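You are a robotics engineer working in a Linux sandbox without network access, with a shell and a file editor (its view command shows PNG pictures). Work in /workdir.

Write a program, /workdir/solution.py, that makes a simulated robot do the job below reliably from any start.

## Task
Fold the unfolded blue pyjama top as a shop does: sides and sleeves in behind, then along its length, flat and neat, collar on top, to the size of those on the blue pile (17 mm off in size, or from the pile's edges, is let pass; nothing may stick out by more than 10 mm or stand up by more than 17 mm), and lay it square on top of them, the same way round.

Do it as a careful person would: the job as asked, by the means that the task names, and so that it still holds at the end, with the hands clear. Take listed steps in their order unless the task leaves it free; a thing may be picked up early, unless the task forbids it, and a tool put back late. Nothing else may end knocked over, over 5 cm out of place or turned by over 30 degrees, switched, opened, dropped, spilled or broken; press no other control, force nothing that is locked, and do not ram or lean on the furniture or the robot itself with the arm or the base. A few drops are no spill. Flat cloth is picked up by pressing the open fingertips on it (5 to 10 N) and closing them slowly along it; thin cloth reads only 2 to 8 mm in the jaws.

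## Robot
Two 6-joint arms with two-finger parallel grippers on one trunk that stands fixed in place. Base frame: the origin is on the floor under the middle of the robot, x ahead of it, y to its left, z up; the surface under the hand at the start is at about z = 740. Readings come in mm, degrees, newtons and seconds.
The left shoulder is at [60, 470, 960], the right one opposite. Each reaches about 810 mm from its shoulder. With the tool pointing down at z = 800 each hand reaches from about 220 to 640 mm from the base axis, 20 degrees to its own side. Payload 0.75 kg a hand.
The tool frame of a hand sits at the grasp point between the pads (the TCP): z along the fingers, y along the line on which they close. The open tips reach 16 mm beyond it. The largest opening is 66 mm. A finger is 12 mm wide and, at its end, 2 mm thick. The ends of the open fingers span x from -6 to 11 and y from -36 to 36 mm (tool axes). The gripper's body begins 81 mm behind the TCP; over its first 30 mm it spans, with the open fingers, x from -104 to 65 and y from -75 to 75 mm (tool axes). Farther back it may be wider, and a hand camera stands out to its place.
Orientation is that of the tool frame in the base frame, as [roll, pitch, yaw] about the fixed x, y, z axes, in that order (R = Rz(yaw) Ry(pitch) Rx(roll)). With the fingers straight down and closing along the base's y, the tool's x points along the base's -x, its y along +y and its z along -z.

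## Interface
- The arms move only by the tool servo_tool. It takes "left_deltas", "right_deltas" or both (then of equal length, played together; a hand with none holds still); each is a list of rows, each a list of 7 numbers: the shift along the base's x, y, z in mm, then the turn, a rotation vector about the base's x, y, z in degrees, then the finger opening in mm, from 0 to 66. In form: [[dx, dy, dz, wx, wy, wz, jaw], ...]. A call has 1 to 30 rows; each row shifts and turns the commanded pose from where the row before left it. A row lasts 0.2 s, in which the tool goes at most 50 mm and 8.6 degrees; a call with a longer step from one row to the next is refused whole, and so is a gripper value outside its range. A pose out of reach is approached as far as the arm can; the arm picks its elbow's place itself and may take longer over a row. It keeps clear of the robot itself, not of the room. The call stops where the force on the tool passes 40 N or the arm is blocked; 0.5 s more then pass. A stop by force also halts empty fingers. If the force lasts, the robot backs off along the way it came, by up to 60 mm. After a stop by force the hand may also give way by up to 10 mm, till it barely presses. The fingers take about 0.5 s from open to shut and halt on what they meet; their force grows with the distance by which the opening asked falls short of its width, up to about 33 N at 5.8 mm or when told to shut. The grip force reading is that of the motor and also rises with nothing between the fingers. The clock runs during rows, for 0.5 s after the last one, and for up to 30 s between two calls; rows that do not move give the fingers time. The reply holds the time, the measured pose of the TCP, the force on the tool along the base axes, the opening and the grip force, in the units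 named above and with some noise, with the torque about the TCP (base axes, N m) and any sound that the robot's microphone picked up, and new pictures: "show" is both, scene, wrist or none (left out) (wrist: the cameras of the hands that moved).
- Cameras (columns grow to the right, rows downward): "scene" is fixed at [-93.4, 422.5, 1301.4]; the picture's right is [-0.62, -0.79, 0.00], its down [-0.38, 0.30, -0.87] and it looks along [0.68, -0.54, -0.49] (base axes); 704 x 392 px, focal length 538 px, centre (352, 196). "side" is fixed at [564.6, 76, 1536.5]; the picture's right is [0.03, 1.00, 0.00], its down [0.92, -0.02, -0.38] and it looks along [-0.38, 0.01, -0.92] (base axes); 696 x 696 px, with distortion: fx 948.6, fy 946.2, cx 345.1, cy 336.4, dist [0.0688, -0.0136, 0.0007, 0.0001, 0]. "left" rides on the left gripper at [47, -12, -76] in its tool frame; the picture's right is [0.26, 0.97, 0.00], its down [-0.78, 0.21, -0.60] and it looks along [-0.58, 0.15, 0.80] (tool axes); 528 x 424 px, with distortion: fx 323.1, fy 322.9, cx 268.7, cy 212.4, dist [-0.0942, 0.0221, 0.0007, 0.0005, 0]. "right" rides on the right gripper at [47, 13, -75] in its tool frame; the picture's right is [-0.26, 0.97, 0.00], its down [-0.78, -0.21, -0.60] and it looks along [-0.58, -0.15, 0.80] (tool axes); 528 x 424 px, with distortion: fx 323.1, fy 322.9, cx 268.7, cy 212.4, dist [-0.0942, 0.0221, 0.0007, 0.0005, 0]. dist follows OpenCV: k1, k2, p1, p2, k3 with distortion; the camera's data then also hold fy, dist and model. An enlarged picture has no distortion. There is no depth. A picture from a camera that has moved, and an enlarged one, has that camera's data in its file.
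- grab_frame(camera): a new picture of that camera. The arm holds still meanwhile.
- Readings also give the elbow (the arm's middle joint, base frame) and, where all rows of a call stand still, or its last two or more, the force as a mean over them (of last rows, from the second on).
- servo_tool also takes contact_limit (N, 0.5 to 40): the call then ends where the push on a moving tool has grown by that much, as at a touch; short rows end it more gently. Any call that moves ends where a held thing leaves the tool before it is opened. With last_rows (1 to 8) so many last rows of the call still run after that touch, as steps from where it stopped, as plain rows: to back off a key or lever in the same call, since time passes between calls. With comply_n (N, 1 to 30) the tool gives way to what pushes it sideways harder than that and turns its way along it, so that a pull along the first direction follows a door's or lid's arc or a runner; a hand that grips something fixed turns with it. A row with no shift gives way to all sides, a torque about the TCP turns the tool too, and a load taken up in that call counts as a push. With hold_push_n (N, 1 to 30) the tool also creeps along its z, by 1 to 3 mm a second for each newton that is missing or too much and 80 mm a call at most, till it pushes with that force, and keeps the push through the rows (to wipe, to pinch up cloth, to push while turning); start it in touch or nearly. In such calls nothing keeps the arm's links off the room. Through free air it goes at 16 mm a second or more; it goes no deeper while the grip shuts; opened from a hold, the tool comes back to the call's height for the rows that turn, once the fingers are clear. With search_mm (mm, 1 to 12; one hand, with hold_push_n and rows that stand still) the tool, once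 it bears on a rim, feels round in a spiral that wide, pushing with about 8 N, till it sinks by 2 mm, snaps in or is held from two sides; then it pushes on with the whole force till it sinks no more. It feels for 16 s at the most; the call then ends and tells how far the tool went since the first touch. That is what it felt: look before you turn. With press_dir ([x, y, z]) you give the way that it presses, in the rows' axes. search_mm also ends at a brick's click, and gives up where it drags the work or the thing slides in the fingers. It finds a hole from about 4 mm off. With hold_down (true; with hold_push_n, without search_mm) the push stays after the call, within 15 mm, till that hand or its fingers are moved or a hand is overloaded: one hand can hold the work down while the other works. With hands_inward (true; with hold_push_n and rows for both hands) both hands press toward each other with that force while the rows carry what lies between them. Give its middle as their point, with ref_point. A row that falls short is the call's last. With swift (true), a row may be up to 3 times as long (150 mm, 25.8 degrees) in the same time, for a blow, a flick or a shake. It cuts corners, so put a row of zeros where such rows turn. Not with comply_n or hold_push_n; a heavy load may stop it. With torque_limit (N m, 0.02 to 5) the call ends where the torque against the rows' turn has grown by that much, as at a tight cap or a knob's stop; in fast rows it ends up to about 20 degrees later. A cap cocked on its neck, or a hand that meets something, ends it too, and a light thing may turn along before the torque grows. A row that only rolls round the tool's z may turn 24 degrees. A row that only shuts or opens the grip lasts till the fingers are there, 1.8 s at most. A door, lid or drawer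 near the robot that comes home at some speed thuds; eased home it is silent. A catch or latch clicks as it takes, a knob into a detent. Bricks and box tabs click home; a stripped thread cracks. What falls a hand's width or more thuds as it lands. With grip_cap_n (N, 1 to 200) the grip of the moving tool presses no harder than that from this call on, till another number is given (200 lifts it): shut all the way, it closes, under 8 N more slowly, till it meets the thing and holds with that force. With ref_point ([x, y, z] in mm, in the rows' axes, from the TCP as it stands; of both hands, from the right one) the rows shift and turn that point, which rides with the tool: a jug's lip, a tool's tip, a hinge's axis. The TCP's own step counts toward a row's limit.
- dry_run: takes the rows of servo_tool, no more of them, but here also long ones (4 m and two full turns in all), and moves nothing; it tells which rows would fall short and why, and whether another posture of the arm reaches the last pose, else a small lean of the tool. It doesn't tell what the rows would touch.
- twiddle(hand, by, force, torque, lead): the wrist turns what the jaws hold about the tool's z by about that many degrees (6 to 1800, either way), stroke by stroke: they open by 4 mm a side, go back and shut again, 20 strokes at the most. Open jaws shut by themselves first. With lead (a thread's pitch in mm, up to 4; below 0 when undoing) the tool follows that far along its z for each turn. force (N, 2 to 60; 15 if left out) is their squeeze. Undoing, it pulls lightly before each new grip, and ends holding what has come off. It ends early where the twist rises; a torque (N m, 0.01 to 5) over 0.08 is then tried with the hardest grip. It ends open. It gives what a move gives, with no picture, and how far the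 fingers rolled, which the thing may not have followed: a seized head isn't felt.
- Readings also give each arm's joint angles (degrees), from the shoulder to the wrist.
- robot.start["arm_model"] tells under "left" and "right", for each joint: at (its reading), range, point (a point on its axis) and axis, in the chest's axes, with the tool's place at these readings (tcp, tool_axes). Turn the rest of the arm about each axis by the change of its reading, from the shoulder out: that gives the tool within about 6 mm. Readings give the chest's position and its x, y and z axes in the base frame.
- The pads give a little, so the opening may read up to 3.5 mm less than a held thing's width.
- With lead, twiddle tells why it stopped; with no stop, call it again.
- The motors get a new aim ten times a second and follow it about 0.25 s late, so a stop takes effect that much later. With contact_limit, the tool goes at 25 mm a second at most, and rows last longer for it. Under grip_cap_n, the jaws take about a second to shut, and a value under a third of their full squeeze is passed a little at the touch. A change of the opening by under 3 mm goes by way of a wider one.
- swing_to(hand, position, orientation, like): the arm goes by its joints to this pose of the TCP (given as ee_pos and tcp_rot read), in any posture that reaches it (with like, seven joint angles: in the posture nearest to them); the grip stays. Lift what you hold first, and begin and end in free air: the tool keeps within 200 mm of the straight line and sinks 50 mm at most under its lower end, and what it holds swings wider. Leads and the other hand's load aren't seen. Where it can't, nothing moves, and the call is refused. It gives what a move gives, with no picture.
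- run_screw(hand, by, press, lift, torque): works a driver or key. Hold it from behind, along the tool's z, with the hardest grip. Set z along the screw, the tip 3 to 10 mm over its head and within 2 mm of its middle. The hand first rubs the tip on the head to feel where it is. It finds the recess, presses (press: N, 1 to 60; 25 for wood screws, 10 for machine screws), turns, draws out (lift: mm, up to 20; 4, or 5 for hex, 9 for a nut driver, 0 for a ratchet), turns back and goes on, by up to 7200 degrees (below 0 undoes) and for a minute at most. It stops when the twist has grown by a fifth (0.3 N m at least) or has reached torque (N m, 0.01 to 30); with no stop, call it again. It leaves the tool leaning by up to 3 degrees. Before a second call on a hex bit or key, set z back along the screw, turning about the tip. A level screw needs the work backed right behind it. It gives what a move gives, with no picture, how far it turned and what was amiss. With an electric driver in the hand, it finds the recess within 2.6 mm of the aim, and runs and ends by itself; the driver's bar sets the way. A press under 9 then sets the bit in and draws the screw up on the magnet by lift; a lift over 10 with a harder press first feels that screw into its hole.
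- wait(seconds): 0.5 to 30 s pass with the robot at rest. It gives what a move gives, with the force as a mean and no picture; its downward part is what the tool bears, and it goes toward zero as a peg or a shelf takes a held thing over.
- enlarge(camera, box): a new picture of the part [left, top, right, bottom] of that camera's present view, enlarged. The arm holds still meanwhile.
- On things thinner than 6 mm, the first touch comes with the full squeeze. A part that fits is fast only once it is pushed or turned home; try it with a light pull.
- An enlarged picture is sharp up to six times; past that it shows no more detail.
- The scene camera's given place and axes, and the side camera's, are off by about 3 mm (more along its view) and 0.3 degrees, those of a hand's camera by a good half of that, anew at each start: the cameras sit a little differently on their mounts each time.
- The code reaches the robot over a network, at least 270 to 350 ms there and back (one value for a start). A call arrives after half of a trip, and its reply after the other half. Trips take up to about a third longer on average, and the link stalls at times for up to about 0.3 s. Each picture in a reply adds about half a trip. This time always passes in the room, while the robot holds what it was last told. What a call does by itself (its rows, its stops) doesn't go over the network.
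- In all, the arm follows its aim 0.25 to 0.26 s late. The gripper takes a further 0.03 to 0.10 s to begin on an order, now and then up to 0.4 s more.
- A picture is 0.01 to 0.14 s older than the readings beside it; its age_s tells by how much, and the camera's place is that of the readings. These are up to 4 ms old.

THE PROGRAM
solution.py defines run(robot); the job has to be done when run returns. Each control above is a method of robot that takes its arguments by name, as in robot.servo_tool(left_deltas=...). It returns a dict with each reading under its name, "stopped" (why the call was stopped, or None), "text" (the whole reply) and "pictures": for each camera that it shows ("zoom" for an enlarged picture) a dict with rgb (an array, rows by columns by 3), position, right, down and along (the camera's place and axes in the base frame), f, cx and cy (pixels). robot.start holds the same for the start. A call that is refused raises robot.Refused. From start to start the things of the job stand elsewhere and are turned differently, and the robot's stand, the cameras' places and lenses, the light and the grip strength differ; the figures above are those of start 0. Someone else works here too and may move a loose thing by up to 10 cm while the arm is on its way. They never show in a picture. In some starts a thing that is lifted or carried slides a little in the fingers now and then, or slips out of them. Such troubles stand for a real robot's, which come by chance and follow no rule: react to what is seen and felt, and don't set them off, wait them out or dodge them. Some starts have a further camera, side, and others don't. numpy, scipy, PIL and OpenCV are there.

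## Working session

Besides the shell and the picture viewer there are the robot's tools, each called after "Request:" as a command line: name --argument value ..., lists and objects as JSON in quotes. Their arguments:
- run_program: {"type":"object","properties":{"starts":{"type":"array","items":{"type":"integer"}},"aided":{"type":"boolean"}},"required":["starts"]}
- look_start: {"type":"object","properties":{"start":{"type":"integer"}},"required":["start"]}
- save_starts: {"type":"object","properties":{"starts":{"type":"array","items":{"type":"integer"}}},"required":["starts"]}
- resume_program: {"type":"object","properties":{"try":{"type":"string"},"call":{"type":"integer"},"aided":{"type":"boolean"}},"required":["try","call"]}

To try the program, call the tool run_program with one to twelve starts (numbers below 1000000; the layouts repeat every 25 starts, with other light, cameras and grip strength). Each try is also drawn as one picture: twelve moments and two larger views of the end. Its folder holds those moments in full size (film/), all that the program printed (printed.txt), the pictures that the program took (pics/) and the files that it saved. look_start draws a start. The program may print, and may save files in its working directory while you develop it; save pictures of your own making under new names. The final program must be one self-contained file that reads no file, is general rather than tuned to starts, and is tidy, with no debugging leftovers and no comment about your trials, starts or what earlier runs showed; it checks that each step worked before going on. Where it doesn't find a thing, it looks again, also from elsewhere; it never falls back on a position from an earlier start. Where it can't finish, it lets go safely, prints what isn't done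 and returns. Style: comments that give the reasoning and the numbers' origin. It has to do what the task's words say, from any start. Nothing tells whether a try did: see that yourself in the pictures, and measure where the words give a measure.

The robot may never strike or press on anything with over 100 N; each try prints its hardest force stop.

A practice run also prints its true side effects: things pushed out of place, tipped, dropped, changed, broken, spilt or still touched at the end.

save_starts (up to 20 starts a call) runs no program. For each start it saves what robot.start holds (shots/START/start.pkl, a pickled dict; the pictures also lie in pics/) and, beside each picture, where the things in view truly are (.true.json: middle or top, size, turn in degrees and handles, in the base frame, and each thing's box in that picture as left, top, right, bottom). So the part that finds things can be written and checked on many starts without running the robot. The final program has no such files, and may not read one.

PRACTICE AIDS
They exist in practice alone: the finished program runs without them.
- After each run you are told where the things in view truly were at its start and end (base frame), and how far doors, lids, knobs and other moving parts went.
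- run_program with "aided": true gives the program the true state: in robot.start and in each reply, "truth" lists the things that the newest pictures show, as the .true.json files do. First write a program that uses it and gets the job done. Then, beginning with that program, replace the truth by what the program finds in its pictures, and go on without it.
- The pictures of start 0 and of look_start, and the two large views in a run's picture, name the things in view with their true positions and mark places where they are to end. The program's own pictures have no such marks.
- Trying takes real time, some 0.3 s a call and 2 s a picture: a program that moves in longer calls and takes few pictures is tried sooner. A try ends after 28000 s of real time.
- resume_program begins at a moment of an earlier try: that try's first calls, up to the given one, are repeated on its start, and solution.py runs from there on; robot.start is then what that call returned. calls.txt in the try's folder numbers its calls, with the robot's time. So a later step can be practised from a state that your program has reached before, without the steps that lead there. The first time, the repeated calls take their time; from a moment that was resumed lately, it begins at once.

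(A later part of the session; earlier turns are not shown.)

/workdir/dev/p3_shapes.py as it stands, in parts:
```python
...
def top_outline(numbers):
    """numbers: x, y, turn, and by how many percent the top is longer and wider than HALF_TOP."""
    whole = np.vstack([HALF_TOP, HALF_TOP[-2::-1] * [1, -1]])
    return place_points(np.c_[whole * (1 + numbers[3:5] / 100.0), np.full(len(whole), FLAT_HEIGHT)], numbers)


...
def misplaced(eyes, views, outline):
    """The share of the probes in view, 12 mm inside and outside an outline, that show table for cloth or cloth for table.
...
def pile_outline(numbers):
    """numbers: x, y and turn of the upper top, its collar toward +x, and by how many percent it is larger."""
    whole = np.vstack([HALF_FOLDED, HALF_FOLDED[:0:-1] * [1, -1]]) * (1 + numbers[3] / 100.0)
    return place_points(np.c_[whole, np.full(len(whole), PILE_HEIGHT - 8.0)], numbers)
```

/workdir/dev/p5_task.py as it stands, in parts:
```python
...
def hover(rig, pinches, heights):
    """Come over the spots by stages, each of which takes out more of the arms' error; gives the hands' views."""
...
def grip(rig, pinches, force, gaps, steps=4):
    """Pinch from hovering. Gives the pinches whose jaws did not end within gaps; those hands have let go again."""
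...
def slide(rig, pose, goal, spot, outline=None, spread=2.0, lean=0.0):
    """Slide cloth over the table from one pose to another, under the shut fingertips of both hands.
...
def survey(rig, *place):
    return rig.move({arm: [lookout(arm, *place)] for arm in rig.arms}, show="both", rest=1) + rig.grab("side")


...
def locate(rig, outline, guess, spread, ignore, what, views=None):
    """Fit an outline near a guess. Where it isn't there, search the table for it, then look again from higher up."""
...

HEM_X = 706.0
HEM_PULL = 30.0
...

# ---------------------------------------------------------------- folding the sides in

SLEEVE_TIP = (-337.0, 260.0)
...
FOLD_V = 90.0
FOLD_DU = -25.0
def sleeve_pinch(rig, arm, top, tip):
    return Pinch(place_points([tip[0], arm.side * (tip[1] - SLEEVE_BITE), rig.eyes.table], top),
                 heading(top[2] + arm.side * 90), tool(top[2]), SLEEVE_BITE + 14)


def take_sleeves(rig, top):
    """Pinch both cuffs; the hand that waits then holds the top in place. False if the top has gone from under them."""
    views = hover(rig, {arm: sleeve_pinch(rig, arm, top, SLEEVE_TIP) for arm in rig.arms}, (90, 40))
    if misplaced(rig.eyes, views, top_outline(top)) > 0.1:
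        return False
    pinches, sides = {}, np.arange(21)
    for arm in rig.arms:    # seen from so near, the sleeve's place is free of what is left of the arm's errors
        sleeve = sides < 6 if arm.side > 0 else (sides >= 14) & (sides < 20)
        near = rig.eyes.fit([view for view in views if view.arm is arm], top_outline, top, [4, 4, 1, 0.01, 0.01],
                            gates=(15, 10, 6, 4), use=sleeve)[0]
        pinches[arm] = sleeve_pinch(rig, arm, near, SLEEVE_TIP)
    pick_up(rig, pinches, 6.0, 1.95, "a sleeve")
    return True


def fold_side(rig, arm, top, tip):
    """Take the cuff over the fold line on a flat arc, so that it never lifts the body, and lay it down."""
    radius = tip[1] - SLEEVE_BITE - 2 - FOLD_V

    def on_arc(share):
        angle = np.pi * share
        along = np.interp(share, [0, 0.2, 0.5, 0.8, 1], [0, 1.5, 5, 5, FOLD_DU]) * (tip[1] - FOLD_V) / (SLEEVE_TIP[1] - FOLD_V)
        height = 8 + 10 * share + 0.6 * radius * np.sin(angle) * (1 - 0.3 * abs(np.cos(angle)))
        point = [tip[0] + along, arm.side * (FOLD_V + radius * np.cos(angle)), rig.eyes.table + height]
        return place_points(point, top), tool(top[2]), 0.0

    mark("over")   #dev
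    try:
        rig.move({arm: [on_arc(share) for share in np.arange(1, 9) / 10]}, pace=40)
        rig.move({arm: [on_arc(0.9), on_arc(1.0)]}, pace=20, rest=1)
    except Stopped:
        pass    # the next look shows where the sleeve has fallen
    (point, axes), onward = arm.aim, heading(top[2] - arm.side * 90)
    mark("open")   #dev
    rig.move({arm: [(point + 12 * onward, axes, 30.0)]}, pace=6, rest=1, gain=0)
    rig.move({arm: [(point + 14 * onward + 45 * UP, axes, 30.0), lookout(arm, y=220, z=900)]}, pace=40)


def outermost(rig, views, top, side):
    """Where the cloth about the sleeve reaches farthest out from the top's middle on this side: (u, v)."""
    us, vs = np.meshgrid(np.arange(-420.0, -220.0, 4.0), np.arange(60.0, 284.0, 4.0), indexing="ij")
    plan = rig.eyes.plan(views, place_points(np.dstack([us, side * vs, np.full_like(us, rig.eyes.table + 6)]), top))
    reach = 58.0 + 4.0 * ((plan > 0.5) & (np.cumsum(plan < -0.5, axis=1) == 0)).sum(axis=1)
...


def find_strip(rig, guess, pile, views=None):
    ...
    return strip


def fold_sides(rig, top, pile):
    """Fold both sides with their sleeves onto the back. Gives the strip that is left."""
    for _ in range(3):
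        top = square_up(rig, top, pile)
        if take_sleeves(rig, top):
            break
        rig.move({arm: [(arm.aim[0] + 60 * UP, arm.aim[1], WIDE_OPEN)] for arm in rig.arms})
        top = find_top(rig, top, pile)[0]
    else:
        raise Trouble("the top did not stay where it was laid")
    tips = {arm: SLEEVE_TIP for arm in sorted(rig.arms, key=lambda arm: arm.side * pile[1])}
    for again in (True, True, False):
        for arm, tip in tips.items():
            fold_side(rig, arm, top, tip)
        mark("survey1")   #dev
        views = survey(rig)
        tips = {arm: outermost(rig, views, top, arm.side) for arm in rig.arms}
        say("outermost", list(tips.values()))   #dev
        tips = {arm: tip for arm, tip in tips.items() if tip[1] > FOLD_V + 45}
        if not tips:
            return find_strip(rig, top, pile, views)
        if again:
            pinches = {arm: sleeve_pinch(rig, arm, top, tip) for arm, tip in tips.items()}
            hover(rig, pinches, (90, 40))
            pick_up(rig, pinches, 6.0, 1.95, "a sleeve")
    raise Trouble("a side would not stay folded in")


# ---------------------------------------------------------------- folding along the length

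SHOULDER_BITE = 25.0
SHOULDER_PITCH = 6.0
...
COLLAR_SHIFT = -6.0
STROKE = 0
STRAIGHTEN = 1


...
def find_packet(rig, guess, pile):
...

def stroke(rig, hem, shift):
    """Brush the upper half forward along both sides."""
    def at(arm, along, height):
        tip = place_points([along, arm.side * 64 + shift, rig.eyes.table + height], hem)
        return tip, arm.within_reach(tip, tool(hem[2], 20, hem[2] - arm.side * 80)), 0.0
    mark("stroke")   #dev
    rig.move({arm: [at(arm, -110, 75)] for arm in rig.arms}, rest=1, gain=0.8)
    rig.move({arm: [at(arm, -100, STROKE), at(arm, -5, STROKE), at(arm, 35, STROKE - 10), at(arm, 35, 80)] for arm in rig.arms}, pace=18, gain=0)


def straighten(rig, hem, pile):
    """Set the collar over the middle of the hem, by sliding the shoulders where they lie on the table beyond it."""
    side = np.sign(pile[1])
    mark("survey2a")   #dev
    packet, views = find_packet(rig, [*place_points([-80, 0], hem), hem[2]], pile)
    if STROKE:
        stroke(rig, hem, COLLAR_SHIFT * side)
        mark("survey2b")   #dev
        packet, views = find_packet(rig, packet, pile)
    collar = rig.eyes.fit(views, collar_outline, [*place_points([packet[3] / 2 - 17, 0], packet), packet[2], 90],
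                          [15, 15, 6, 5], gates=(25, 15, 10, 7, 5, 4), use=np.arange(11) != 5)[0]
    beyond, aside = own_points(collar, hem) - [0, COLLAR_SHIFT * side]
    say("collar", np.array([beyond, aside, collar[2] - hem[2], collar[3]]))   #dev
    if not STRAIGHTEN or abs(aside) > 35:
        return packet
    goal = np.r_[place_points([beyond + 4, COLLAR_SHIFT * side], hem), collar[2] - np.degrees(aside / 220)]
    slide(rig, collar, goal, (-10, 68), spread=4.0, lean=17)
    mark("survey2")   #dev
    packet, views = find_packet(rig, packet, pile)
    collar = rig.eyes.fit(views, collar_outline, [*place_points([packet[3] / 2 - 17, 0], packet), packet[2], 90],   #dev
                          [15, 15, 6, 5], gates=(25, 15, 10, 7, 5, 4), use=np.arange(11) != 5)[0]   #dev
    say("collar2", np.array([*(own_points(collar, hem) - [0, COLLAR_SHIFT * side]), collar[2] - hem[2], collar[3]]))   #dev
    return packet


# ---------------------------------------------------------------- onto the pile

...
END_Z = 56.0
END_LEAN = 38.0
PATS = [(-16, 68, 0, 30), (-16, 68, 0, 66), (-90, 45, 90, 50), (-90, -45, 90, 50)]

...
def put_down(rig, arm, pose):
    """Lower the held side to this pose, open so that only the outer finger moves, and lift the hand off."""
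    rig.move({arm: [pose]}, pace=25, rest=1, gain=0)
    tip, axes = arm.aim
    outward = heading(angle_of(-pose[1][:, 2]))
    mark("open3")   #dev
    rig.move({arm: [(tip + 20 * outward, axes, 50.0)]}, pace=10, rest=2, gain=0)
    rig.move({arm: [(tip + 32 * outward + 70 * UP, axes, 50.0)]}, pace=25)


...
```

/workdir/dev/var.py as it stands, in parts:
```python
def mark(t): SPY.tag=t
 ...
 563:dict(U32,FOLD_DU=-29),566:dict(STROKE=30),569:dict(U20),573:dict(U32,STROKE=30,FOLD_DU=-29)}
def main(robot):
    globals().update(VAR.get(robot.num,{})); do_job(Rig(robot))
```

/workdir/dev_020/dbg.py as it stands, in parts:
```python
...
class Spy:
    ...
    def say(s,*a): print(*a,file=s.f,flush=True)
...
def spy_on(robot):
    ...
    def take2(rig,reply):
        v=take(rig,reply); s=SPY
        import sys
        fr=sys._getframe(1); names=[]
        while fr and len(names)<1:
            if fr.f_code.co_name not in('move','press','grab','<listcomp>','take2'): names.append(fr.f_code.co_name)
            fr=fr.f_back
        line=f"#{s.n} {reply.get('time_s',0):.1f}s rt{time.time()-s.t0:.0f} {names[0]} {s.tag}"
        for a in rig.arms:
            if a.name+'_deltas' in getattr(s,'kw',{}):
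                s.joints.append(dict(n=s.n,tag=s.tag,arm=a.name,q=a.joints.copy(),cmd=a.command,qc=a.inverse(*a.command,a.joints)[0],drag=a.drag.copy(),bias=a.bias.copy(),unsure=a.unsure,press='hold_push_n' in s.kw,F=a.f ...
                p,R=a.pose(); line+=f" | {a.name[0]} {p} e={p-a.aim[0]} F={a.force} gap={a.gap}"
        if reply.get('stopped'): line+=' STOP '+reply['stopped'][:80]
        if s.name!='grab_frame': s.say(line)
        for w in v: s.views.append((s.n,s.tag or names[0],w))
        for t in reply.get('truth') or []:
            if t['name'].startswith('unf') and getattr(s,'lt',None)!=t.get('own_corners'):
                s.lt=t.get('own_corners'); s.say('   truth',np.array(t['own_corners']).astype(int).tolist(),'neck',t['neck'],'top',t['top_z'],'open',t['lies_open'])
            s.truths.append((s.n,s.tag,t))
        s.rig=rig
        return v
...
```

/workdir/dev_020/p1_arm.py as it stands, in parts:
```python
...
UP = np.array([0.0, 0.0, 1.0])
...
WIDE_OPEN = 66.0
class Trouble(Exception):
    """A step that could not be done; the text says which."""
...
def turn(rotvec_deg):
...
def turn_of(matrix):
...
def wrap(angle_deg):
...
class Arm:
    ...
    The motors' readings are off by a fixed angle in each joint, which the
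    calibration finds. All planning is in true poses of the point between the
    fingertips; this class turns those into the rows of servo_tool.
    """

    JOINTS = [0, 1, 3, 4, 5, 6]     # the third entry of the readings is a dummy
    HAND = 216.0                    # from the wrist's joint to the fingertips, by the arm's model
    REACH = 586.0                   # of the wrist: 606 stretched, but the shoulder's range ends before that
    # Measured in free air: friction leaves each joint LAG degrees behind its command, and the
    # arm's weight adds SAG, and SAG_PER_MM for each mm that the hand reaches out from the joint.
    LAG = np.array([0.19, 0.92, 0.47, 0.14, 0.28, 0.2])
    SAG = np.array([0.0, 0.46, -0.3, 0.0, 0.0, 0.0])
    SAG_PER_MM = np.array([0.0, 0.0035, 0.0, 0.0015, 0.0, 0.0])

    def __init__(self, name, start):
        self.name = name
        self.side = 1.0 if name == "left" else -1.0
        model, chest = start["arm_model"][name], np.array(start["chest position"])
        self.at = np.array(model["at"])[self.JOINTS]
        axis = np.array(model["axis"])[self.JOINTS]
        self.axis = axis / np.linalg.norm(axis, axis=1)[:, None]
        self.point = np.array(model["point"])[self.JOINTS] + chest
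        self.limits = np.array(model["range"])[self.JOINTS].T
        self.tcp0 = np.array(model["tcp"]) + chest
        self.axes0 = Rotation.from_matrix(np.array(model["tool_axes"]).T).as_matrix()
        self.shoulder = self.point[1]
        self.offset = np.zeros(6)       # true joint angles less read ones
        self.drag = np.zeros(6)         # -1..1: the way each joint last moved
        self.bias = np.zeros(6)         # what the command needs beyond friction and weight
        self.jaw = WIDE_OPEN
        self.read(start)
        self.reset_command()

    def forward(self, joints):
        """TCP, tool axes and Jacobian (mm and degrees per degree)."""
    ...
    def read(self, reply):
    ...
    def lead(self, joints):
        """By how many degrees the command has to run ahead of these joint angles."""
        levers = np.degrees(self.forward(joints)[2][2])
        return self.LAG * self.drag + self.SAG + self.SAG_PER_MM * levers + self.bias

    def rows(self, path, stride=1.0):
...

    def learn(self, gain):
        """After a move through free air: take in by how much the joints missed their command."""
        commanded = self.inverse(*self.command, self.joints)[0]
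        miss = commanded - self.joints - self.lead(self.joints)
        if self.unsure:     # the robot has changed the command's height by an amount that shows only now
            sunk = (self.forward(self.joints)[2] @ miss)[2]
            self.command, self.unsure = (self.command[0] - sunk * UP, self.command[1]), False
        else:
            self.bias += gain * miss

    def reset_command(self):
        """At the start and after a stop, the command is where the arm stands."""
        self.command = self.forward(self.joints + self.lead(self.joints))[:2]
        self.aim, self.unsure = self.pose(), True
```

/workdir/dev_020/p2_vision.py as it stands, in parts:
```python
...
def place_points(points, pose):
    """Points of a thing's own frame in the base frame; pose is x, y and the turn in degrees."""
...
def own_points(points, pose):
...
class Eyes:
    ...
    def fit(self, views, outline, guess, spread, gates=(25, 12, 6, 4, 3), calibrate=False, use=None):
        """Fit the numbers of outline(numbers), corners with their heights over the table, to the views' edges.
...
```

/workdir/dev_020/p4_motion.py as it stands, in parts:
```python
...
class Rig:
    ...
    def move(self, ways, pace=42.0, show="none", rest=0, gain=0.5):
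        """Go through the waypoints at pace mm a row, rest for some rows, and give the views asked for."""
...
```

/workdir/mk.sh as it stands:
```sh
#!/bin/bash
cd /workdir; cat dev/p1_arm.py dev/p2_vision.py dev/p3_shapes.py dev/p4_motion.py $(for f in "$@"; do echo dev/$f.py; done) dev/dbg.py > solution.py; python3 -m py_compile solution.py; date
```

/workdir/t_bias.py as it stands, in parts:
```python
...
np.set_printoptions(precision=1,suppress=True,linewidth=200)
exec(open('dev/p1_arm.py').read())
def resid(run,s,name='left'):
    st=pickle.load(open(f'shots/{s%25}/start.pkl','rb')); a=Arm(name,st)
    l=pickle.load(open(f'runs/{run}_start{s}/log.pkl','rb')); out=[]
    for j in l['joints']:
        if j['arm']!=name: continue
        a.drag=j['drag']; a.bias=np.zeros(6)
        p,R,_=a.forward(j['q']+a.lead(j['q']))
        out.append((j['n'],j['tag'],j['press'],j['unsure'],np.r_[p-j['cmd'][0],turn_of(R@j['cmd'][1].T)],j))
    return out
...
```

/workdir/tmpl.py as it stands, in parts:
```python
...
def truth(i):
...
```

```bash
cd /workdir && python3 - <<'E'
import numpy as np
from tmpl import truth
import json,glob
for i in range(25):
    T=truth(i); t=T[0]; p=T[1][0]
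    oc=np.array(t['own_corners'])[:,:2]; h=oc[:2].mean(0); d=h-np.array(t['neck'][:2]); th=np.arctan2(d[1],d[0])
    R=np.array([[np.cos(th),-np.sin(th)],[np.sin(th),np.cos(th)]])
    f=lambda u,v:(h+R@[u,v])[0]-u
    print(i,h.round(),round(np.degrees(th),1),'mid y',round((h+R@[-175,0])[1]),'| hem x if no finger goes back: mid',round(max(f(-175,115),f(-175,-115))),'hem',round(max(f(-80,138),f(-80,-138))),'| pile',np.round(p['centre'][:2]),round(p['yaw']+90))
E
```

```text
0 [666.  74.] 6.3 mid y 55 | hem x if no finger goes back: mid 680 hem 682 | pile [361. 475.] 6
1 [662. -21.] 11.8 mid y -57 | hem x if no finger goes back: mid 690 hem 693 | pile [328. 397.] 23
2 [667.   1.] 7.0 mid y -20 | hem x if no finger goes back: mid 682 hem 684 | pile [332. 406.] -25
3 [ 698. -103.] -3.7 mid y -92 | hem x if no finger goes back: mid 706 hem 707 | pile [356. 378.] 8
4 [640.  -2.] 13.4 mid y -43 | hem x if no finger goes back: mid 671 hem 674 | pile [335. 398.] 13
5 [646.  16.] 6.3 mid y -4 | hem x if no finger goes back: mid 660 hem 662 | pile [323. 401.] 20
6 [662. -44.] 5.7 mid y -62 | hem x if no finger goes back: mid 674 hem 676 | pile [356. 394.] -6
7 [646.  22.] 11.6 mid y -13 | hem x if no finger goes back: mid 673 hem 676 | pile [326. 400.] 15
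8 [660. -30.] 5.7 mid y -47 | hem x if no finger goes back: mid 672 hem 674 | pile [386. 369.] -7
9 [650.  14.] 6.8 mid y -6 | hem x if no finger goes back: mid 664 hem 666 | pile [333. 405.] 19
10 [638. -58.] -0.1 mid y -57 | hem x if no finger goes back: mid 639 hem 639 | pile [343. 382.] 1
11 [688. -50.] 3.6 mid y -61 | hem x if no finger goes back: mid 695 hem 697 | pile [358. 376.] -6
12 [640.  -3.] 4.9 mid y -18 | hem x if no finger goes back: mid 650 hem 652 | pile [327. 446.] -15
13 [660.   4.] 10.7 mid y -28 | hem x if no finger goes back: mid 684 hem 686 | pile [342. 403.] -5
14 [705. -96.] -3.3 mid y -86 | hem x if no finger goes back: mid 712 hem 713 | pile [348. 359.] 4
15 [658.  14.] 8.7 mid y -13 | hem x if no finger goes back: mid 677 hem 680 | pile [330. 440.] 7
16 [660.  56.] 9.4 mid y 27 | hem x if no finger goes back: mid 682 hem 684 | pile [329. 463.] -18
17 [652.  16.] 8.8 mid y -10 | hem x if no finger goes back: mid 671 hem 674 | pile [336. 408.] -4
18 [663. -18.] 0.7 mid y -21 | hem x if no finger goes back: mid 664 hem 665 | pile [344. 369.] 2
19 [670. -28.] 8.7 mid y -54 | hem x if no finger goes back: mid 689 hem 692 | pile [394. 370.] -5
20 [646.  24.] 6.0 mid y 5 | hem x if no finger goes back: mid 658 hem 660 | pile [326. 378.] -3
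21 [646.  18.] 10.7 mid y -14 | hem x if no finger goes back: mid 670 hem 672 | pile [326. 403.] 9
22 [644. -28.] 3.2 mid y -38 | hem x if no finger goes back: mid 651 hem 652 | pile [337. 385.] 6
23 [675. -30.] 6.5 mid y -50 | hem x if no finger goes back: mid 689 hem 691 | pile [355. 349.] 3
24 [632.  27.] 16.3 mid y -22 | hem x if no finger goes back: mid 672 hem 674 | pile [337. 388.] -3
```

```bash
cd /workdir && cp -r dev dev_021 && python3 - <<'E'
import re
p='dev/p1_arm.py'; s=open(p).read()
s=s.replace('''    # Measured in free air: friction leaves each joint LAG degrees behind its command, and the
    # arm's weight adds SAG, and SAG_PER_MM for each mm that the hand reaches out from the joint.
    LAG = np.array([0.19, 0.92, 0.47, 0.14, 0.28, 0.2])
    SAG = np.array([0.0, 0.46, -0.3, 0.0, 0.0, 0.0])
    SAG_PER_MM = np.array([0.0, 0.0035, 0.0, 0.0015, 0.0, 0.0])
''','''    # Measured in free air: friction leaves each joint LAG degrees behind its command, and the
    # arm's weight adds SAG. Both grow with each mm that the hand reaches out from the joint.
    LAG = np.array([0.15, 0.34, 0.44, 0.08, 0.22, 0.17])
    LAG_PER_MM = np.array([0.0, 0.0016, 0.0, 0.0, 0.0, 0.0])
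    SAG = np.array([0.0, 0.2, -0.36, 0.0, 0.0, 0.0])
    SAG_PER_MM = np.array([0.0, 0.0032, 0.0, 0.003, 0.0, 0.0])
''')
s=s.replace("        self.bias = np.zeros(6)         # what the command needs beyond friction and weight\n","")
s=s.replace("        return self.LAG * self.drag + self.SAG + self.SAG_PER_MM * levers + self.bias\n","        return (self.LAG + self.LAG_PER_MM * np.abs(levers)) * self.drag + self.SAG + self.SAG_PER_MM * levers\n")
a=s.index("    def learn(self, gain):"); b=s.index("    def reset_command")
s=s[:a]+'''    def learn(self, gain):
        """After a move through free air, the arm's place shows where the robot's command truly is."""
        place, rot, _ = self.forward(self.joints + self.lead(self.joints))
        gains = np.array([gain, gain, 1.0 if self.unsure else gain])      # unsure: the robot has changed its height
        self.command = (self.command[0] + gains * (place - self.command[0]),
                        turn(gain * turn_of(rot @ self.command[1].T)) @ self.command[1])
        self.unsure = False

'''+s[b:]
open(p,'w').write(s)

p='dev/dbg.py'; s=open(p).read()
s=s.replace("bias=a.bias.copy()","bias=np.zeros(6)")
s=s.replace("        if s.name!='grab_frame': s.say(line)\n","""        if s.name!='grab_frame': s.say(line)
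        for tl in (reply.get('text') or '').split('\\n'):
            if any(w in tl for w in ('short','reach','thud','itself')): s.say('   TEXT',tl[:300])
""")
open(p,'w').write(s)

p='dev/p5_task.py'; s=open(p).read()
a=s.index("HEM_X = 706.0"); b=s.index("# ---------------------------------------------------------------- folding the sides in")
s=s[:a]+'''HEM_X = 702.0
HEM_PULL = 8.0


def working_place(top, pile):
    """Where the top is folded: straight ahead, with its sleeve 40 mm clear of the pile."""
    side, slope = np.sign(pile[1]), np.radians(pile[2])
    pile_edge = abs(pile[1]) - 95 / np.cos(slope) + side * np.tan(slope) * (HEM_X + SLEEVE_TIP[0] - pile[0])
    aside = min(np.clip(side * place_points([-175, 0], top)[1], -50, -25), pile_edge - SLEEVE_TIP[1] - 43)
    return np.array([max(HEM_X, top[0] + 5), side * aside, 0.0, *top[3:]])


def find_top(rig, guess, pile):
    mark("survey0")   #dev
    return locate(rig, top_outline, guess, [15, 15, 4, 0.01, 0.01], pile_outline(pile), "the unfolded top")


def square_up(rig, top, pile):
    """Bring the flat top to its working place. Gives its pose there.

    Cloth that is pushed rucks up ahead of the finger, so the top is only drawn forward: by its middle,
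    which turns and shifts it, and then from near the hem, which smooths it. One that lies too far
    out for that is first drawn back by its shoulders.
    """
    for _ in range(3):
        if top[0] + 115 * abs(np.sin(np.radians(top[2]))) > HEM_X + 20:
            goal = top - [top[0] - HEM_X + 50, 0, top[2] / 2, 0, 0]
            slide(rig, top, goal, (-370, 115), top_outline(top))
            top = find_top(rig, goal, pile)[0]
        goal = working_place(top, pile)
        slide(rig, top, goal, (-175, 115), top_outline(top))
        top, views = find_top(rig, goal, pile)
        lower_sides = np.isin(np.arange(21), (0, 19, 20))
        hem_end = rig.eyes.fit(views, top_outline, top, [10, 10, 3, 0.01, 0.01], use=lower_sides)[0]
        say("  hem end", hem_end - top)   #dev
        goal[0] = max(goal[0], top[0]) + HEM_PULL
        SPY.goal = goal   #dev
        slide(rig, hem_end, goal, (-80, 138), top_outline(top))
        top = find_top(rig, goal, pile)[0]
        say("squared", top, goal)   #dev
        if top[0] > HEM_X - 10 and abs(place_points([-175, 0], top)[1] - goal[1]) < 20 and abs(wrap(top[2])) < 5:
            return top
    raise Trouble("the top could not be laid straight")


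'''+s[b:]
a=s.index("def take_sleeves"); b=s.index("def fold_side(")
s=s[:a]+'''def aim_at_sleeves(rig, top):
    """Hover over both cuffs. Gives the pinches, or None if the top has gone from under the hands."""
    views = hover(rig, {arm: sleeve_pinch(rig, arm, top, SLEEVE_TIP) for arm in rig.arms}, (90, 40))
    if misplaced(rig.eyes, views, top_outline(top)) > 0.1:
        return None
    pinches, sides = {}, np.arange(21)
    for arm in rig.arms:    # seen from so near, the sleeve's place is free of what is left of the arm's errors
        sleeve = sides < 6 if arm.side > 0 else (sides >= 14) & (sides < 20)
        near = rig.eyes.fit([view for view in views if view.arm is arm], top_outline, top, [4, 4, 1, 0.01, 0.01],
                            gates=(15, 10, 6, 4), use=sleeve)[0]
        pinches[arm] = sleeve_pinch(rig, arm, near, SLEEVE_TIP)
    return pinches


'''+s[b:]
a=s.index("def fold_sides("); b=s.index("# ---------------------------------------------------------------- folding along the length")
s=s[:a]+'''def fold_sides(rig, top, pile):
    """Fold both sides with their sleeves onto the back. Gives the strip that is left."""
    for _ in range(3):
        top = square_up(rig, top, pile)
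        pinches = aim_at_sleeves(rig, top)
        if pinches:
            break
        rig.move({arm: [(arm.aim[0] + 60 * UP, arm.aim[1], WIDE_OPEN)] for arm in rig.arms})
        top = find_top(rig, top, pile)[0]
    else:
        raise Trouble("the top did not stay where it was laid")
    tips = {arm: SLEEVE_TIP for arm in sorted(rig.arms, key=lambda arm: arm.side * pile[1])}
    for attempt in range(4):
        if attempt:
            pinches = {arm: sleeve_pinch(rig, arm, top, np.add(tip, [0, -4])) for arm, tip in tips.items()}
            hover(rig, pinches, (90, 40))
        empty = grip(rig, pinches, 6.0, (1.2, 12.0))    # the hand that waits holds the top in place meanwhile
        for arm, tip in tips.items():
            if arm not in empty:
                fold_side(rig, arm, top, tip)
        mark("survey1")   #dev
        views = survey(rig)
        tips = {arm: outermost(rig, views, top, arm.side) for arm in tips}
        say("outermost", list(tips.values()))   #dev
        tips = {arm: tip for arm, tip in tips.items() if tip[1] > FOLD_V + 45}
        if not tips:
            return find_strip(rig, top, pile, views)
    raise Trouble("a side could not be folded in")


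'''+s[b:]
a=s.index("def stroke("); b=s.index("# ---------------------------------------------------------------- onto the pile")
s=s[:a]+'''def straighten(rig, hem, pile):
    """Set the collar over the middle of the hem and draw the upper half smooth, by sliding the shoulders
    where they lie on the table beyond the hem."""
    side = np.sign(pile[1])
    mark("survey2a")   #dev
    packet, views = find_packet(rig, [*place_points([-80, 0], hem), hem[2]], pile)
    collar = rig.eyes.fit(views, collar_outline, [*place_points([packet[3] / 2 - 17, 0], packet), packet[2], 90],
                          [15, 15, 6, 5], gates=(25, 15, 10, 7, 5, 4), use=np.arange(11) != 5)[0]
    beyond, aside = own_points(collar, hem) - [0, COLLAR_SHIFT * side]
    say("collar", np.array([beyond, aside, collar[2] - hem[2], collar[3]]))   #dev
    if abs(aside) > 35:
        return packet
    onward = np.clip(231 - packet[3], 3, 18)
    goal = np.r_[place_points([beyond + onward, COLLAR_SHIFT * side], hem), collar[2] - np.degrees(aside / 220)]
    slide(rig, collar, goal, (-10, 68), spread=4.0, lean=17)
    mark("survey2")   #dev
    packet, views = find_packet(rig, packet, pile)
    collar = rig.eyes.fit(views, collar_outline, [*place_points([packet[3] / 2 - 17, 0], packet), packet[2], 90],   #dev
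                          [15, 15, 6, 5], gates=(25, 15, 10, 7, 5, 4), use=np.arange(11) != 5)[0]   #dev
    say("collar2", np.array([*(own_points(collar, hem) - [0, COLLAR_SHIFT * side]), collar[2] - hem[2], collar[3]]))   #dev
    return packet


'''+s[b:]
s=s.replace("STROKE = 0\nSTRAIGHTEN = 1\n","")
s=s.replace("PATS = [(-16, 68, 0, 30), (-16, 68, 0, 66), (-90, 45, 90, 50), (-90, -45, 90, 50)]","PATS = [(-16, 68, 0, 30), (-16, 68, 0, 66)]\nOPEN_OUT = 18.0")
s=s.replace('''    rig.move({arm: [(tip + 20 * outward, axes, 50.0)]}, pace=10, rest=2, gain=0)
    rig.move({arm: [(tip + 32 * outward + 70 * UP, axes, 50.0)]}, pace=25)
''','''    rig.move({arm: [(tip + OPEN_OUT * outward + 5 * UP, axes, 50.0)]}, pace=10, rest=2, gain=0)
    steeper = turn(10 * np.cross(outward, UP)) @ axes
    rig.move({arm: [(tip + 38 * outward + 25 * UP, steeper, 50.0), (tip + 45 * outward + 80 * UP, steeper, 50.0)]}, pace=15)
''')
open(p,'w').write(s)
E
cat fake.py | head -60; grep -n "END_\|def put_down\|open3" dev_020/p5_task.py | head
```

```text
# dry check of a program against a perfect arm (pictures are the start's)
import pickle,sys,os,numpy as np
from scipy.spatial.transform import Rotation as Rot
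g={}; exec(open('/workdir/solution.py').read(),g)
g['Arm'].LAG=g['Arm'].SAG=g['Arm'].SAG_PER_MM=np.zeros(6)
_rows=g['Arm'].rows
def rows(a,path,stride=1.):
    q=a.joints
    for tip,axes,jaw in path:
        q,e=a.inverse(tip-16*axes[:,2],axes,q)
        if e>1: print('plan unreachable',g['SPY'].tag,a.name,tip,round(e))
    return _rows(a,path,stride)
g['Arm'].rows=rows
g['misplaced']=lambda *a:0.; g['outermost']=lambda *a:(-300,90)
g['locate']=lambda rig,outline,guess,spread,ignore,what,views=None:(np.array(guess,float),views or g['survey'](rig))
class Fake:
    fake=1
    class Refused(Exception): pass
    def __init__(s,i):
        s.start=pickle.load(open(f'/workdir/shots/{i%25}/start.pkl','rb')); s.A={h:g['Arm'](h,s.start) for h in('left','right')}; s.cur=dict(s.start); s.P={}; sys.path.insert(0,'/workdir'); o=os.getcwd(); os.chdir('/workdir'); from tmpl import truth; s.start['truth']=truth(i%25)[1]; os.chdir(o)
    def pic(s,c):
        p=dict(s.start['pictures'][c])
        if c in s.A:
            a=s.A[c]; v=g['View'](p,c,g['Arm'](c,s.start)); t,R,_=a.forward(a.joints); v.origin=t+R@v.given[0]; v.axes=R@v.given[1]
            p.update(position=v.origin,right=v.axes[:,0],down=v.axes[:,1],along=v.axes[:,2])
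        else: v=g['View'](p,c); v.origin,v.axes=v.given
        import cv2
        sys.path.insert(0,'/workdir'); os_=os.getcwd(); os.chdir('/workdir'); from tmpl import truth; sh,pl,hem,u,_=truth(int(sys.argv[1])%25); os.chdir(os_)
        h,w=p['rgb'].shape[:2]; U,V=np.meshgrid(np.arange(w),np.arange(h)); Q=v.on_plane(v.rays(np.c_[U.ravel(),V.ravel()]),744)[0]
        tex=np.zeros((2000,2000,3),np.uint8); tex[:]=(150,150,155)
        pose=g['SPY'].__dict__.get('goal',np.r_[hem,g['angle_of'](u),0,0])
        if g['SPY'].tag!='hang': cv2.fillPoly(tex,[np.int32((g['top_outline'](pose)[:,:2]+1000)*16)],(85,120,152),cv2.LINE_AA,4)
        p['rgb']=cv2.remap(tex,np.clip(Q[:,:2]+1000,0,1999).reshape(h,w,2).astype('f4'),None,cv2.INTER_LINEAR); return p
    def servo_tool(s,show='none',swift=False,**kw):
        pics={}; s.cur=dict(s.cur)
        for h,a in s.A.items():
            for r in kw.get(h+'_deltas',[]):
                assert np.linalg.norm(r[:3])<=50*(1+2*swift) and np.linalg.norm(r[3:6])<=8.6*(1+2*swift) and 0<=r[6]<=66 and len(kw[h+'_deltas'])<=30,r
                a.command=(a.command[0]+r[:3],g['turn'](np.array(r[3:6]))@a.command[1]); q,e=a.inverse(*a.command,a.joints)
                if e>1: print('unreachable',g['SPY'].tag,h,a.command[0],e,q)
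                if np.abs(q-a.joints).max()>(30 if not swift else 60): print('jump',g['SPY'].tag,h,a.command[0],q-a.joints)
                a.joints=q; s.cur[h+'_finger_gap']=max(7,r[6])
            s.cur[h+'_joint angles']=np.insert(a.joints,2,0)
            if h+'_deltas' in kw and show in('wrist','both'): pics[h]=s.pic(h)
        s.cur['time_s']+=.8+.2*max(len(kw.get(h+'_deltas',[])) for h in s.A); s.cur['pictures']=pics; return s.cur
    def grab_frame(s,camera): return dict(pictures={camera:s.pic(camera)})
    def dry_run(s,**kw): return dict(text='')
d=f'/tmp/fake_start{sys.argv[1]}'; os.makedirs(d,exist_ok=True); os.chdir(d); g['run'](Fake(int(sys.argv[1])))
111:END_LEAN = 22.0
112:END_Z = 64.0
113:END_V = 66.0
292:    rig.move({arm: [at(pile, *point, along + CARRY_BACK * share, CARRY_LEAN[2] + (END_LEAN - CARRY_LEAN[2]) * share)
293:                    for point, share in zip(CARRY_WAY[1:] + [(END_V, END_Z)], (0, 0.3, 0.7, 1))]}, pace=CARRY_PACE, show="wrist", rest=1, gain=0)
295:    mark("open3")   #dev
```

```bash
cd /workdir && sed -i "s/^g\['Arm'\].LAG=/g['Arm'].LAG_PER_MM=g['Arm'].LAG=/" fake.py && python3 - <<'E'
p='dev/var.py'; s=open(p).read()
a=s.index("U20="); b=s.index("def main")
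s=s[:a]+'''A=dict(END_LEAN=30,END_Z=58); B=dict(FOLD_DU=-29)
VAR={576:A,579:dict(A,**B),582:A,585:dict(A,**B),577:B,580:B,583:B,599:B}
'''+s[b:]
open(p,'w').write(s)
E
./mk.sh p5_task var; for s in 0 3 14 24; do python3 fake.py $s 2>&1 | sort | uniq -c | sort -rn | head -5; tail -1 /tmp/fake_start$s/log.txt | cut -c1-150; done
```

```text
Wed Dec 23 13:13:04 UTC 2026
#72 148.6s rt3 side_view s_pile | r [294.2  95.8 800. ] e=[ 0. -0.  0.] F=[ 0.3 -0.2 -0.7] gap=66.0
#72 148.4s rt3 side_view s_pile | r [303.9  82.6 800. ] e=[ 0. -0.  0.] F=[-0.9 -0.4 -0.8] gap=66.0
#72 148.4s rt3 side_view s_pile | r [295.9  63.6 800. ] e=[0. 0. 0.] F=[ 0.8  0.4 -0.5] gap=66.0
#72 149.2s rt3 side_view s_pile | r [284.9  92.6 800. ] e=[-0.  0.  0.] F=[-0.1 -0.1  0.1] gap=66.0
```

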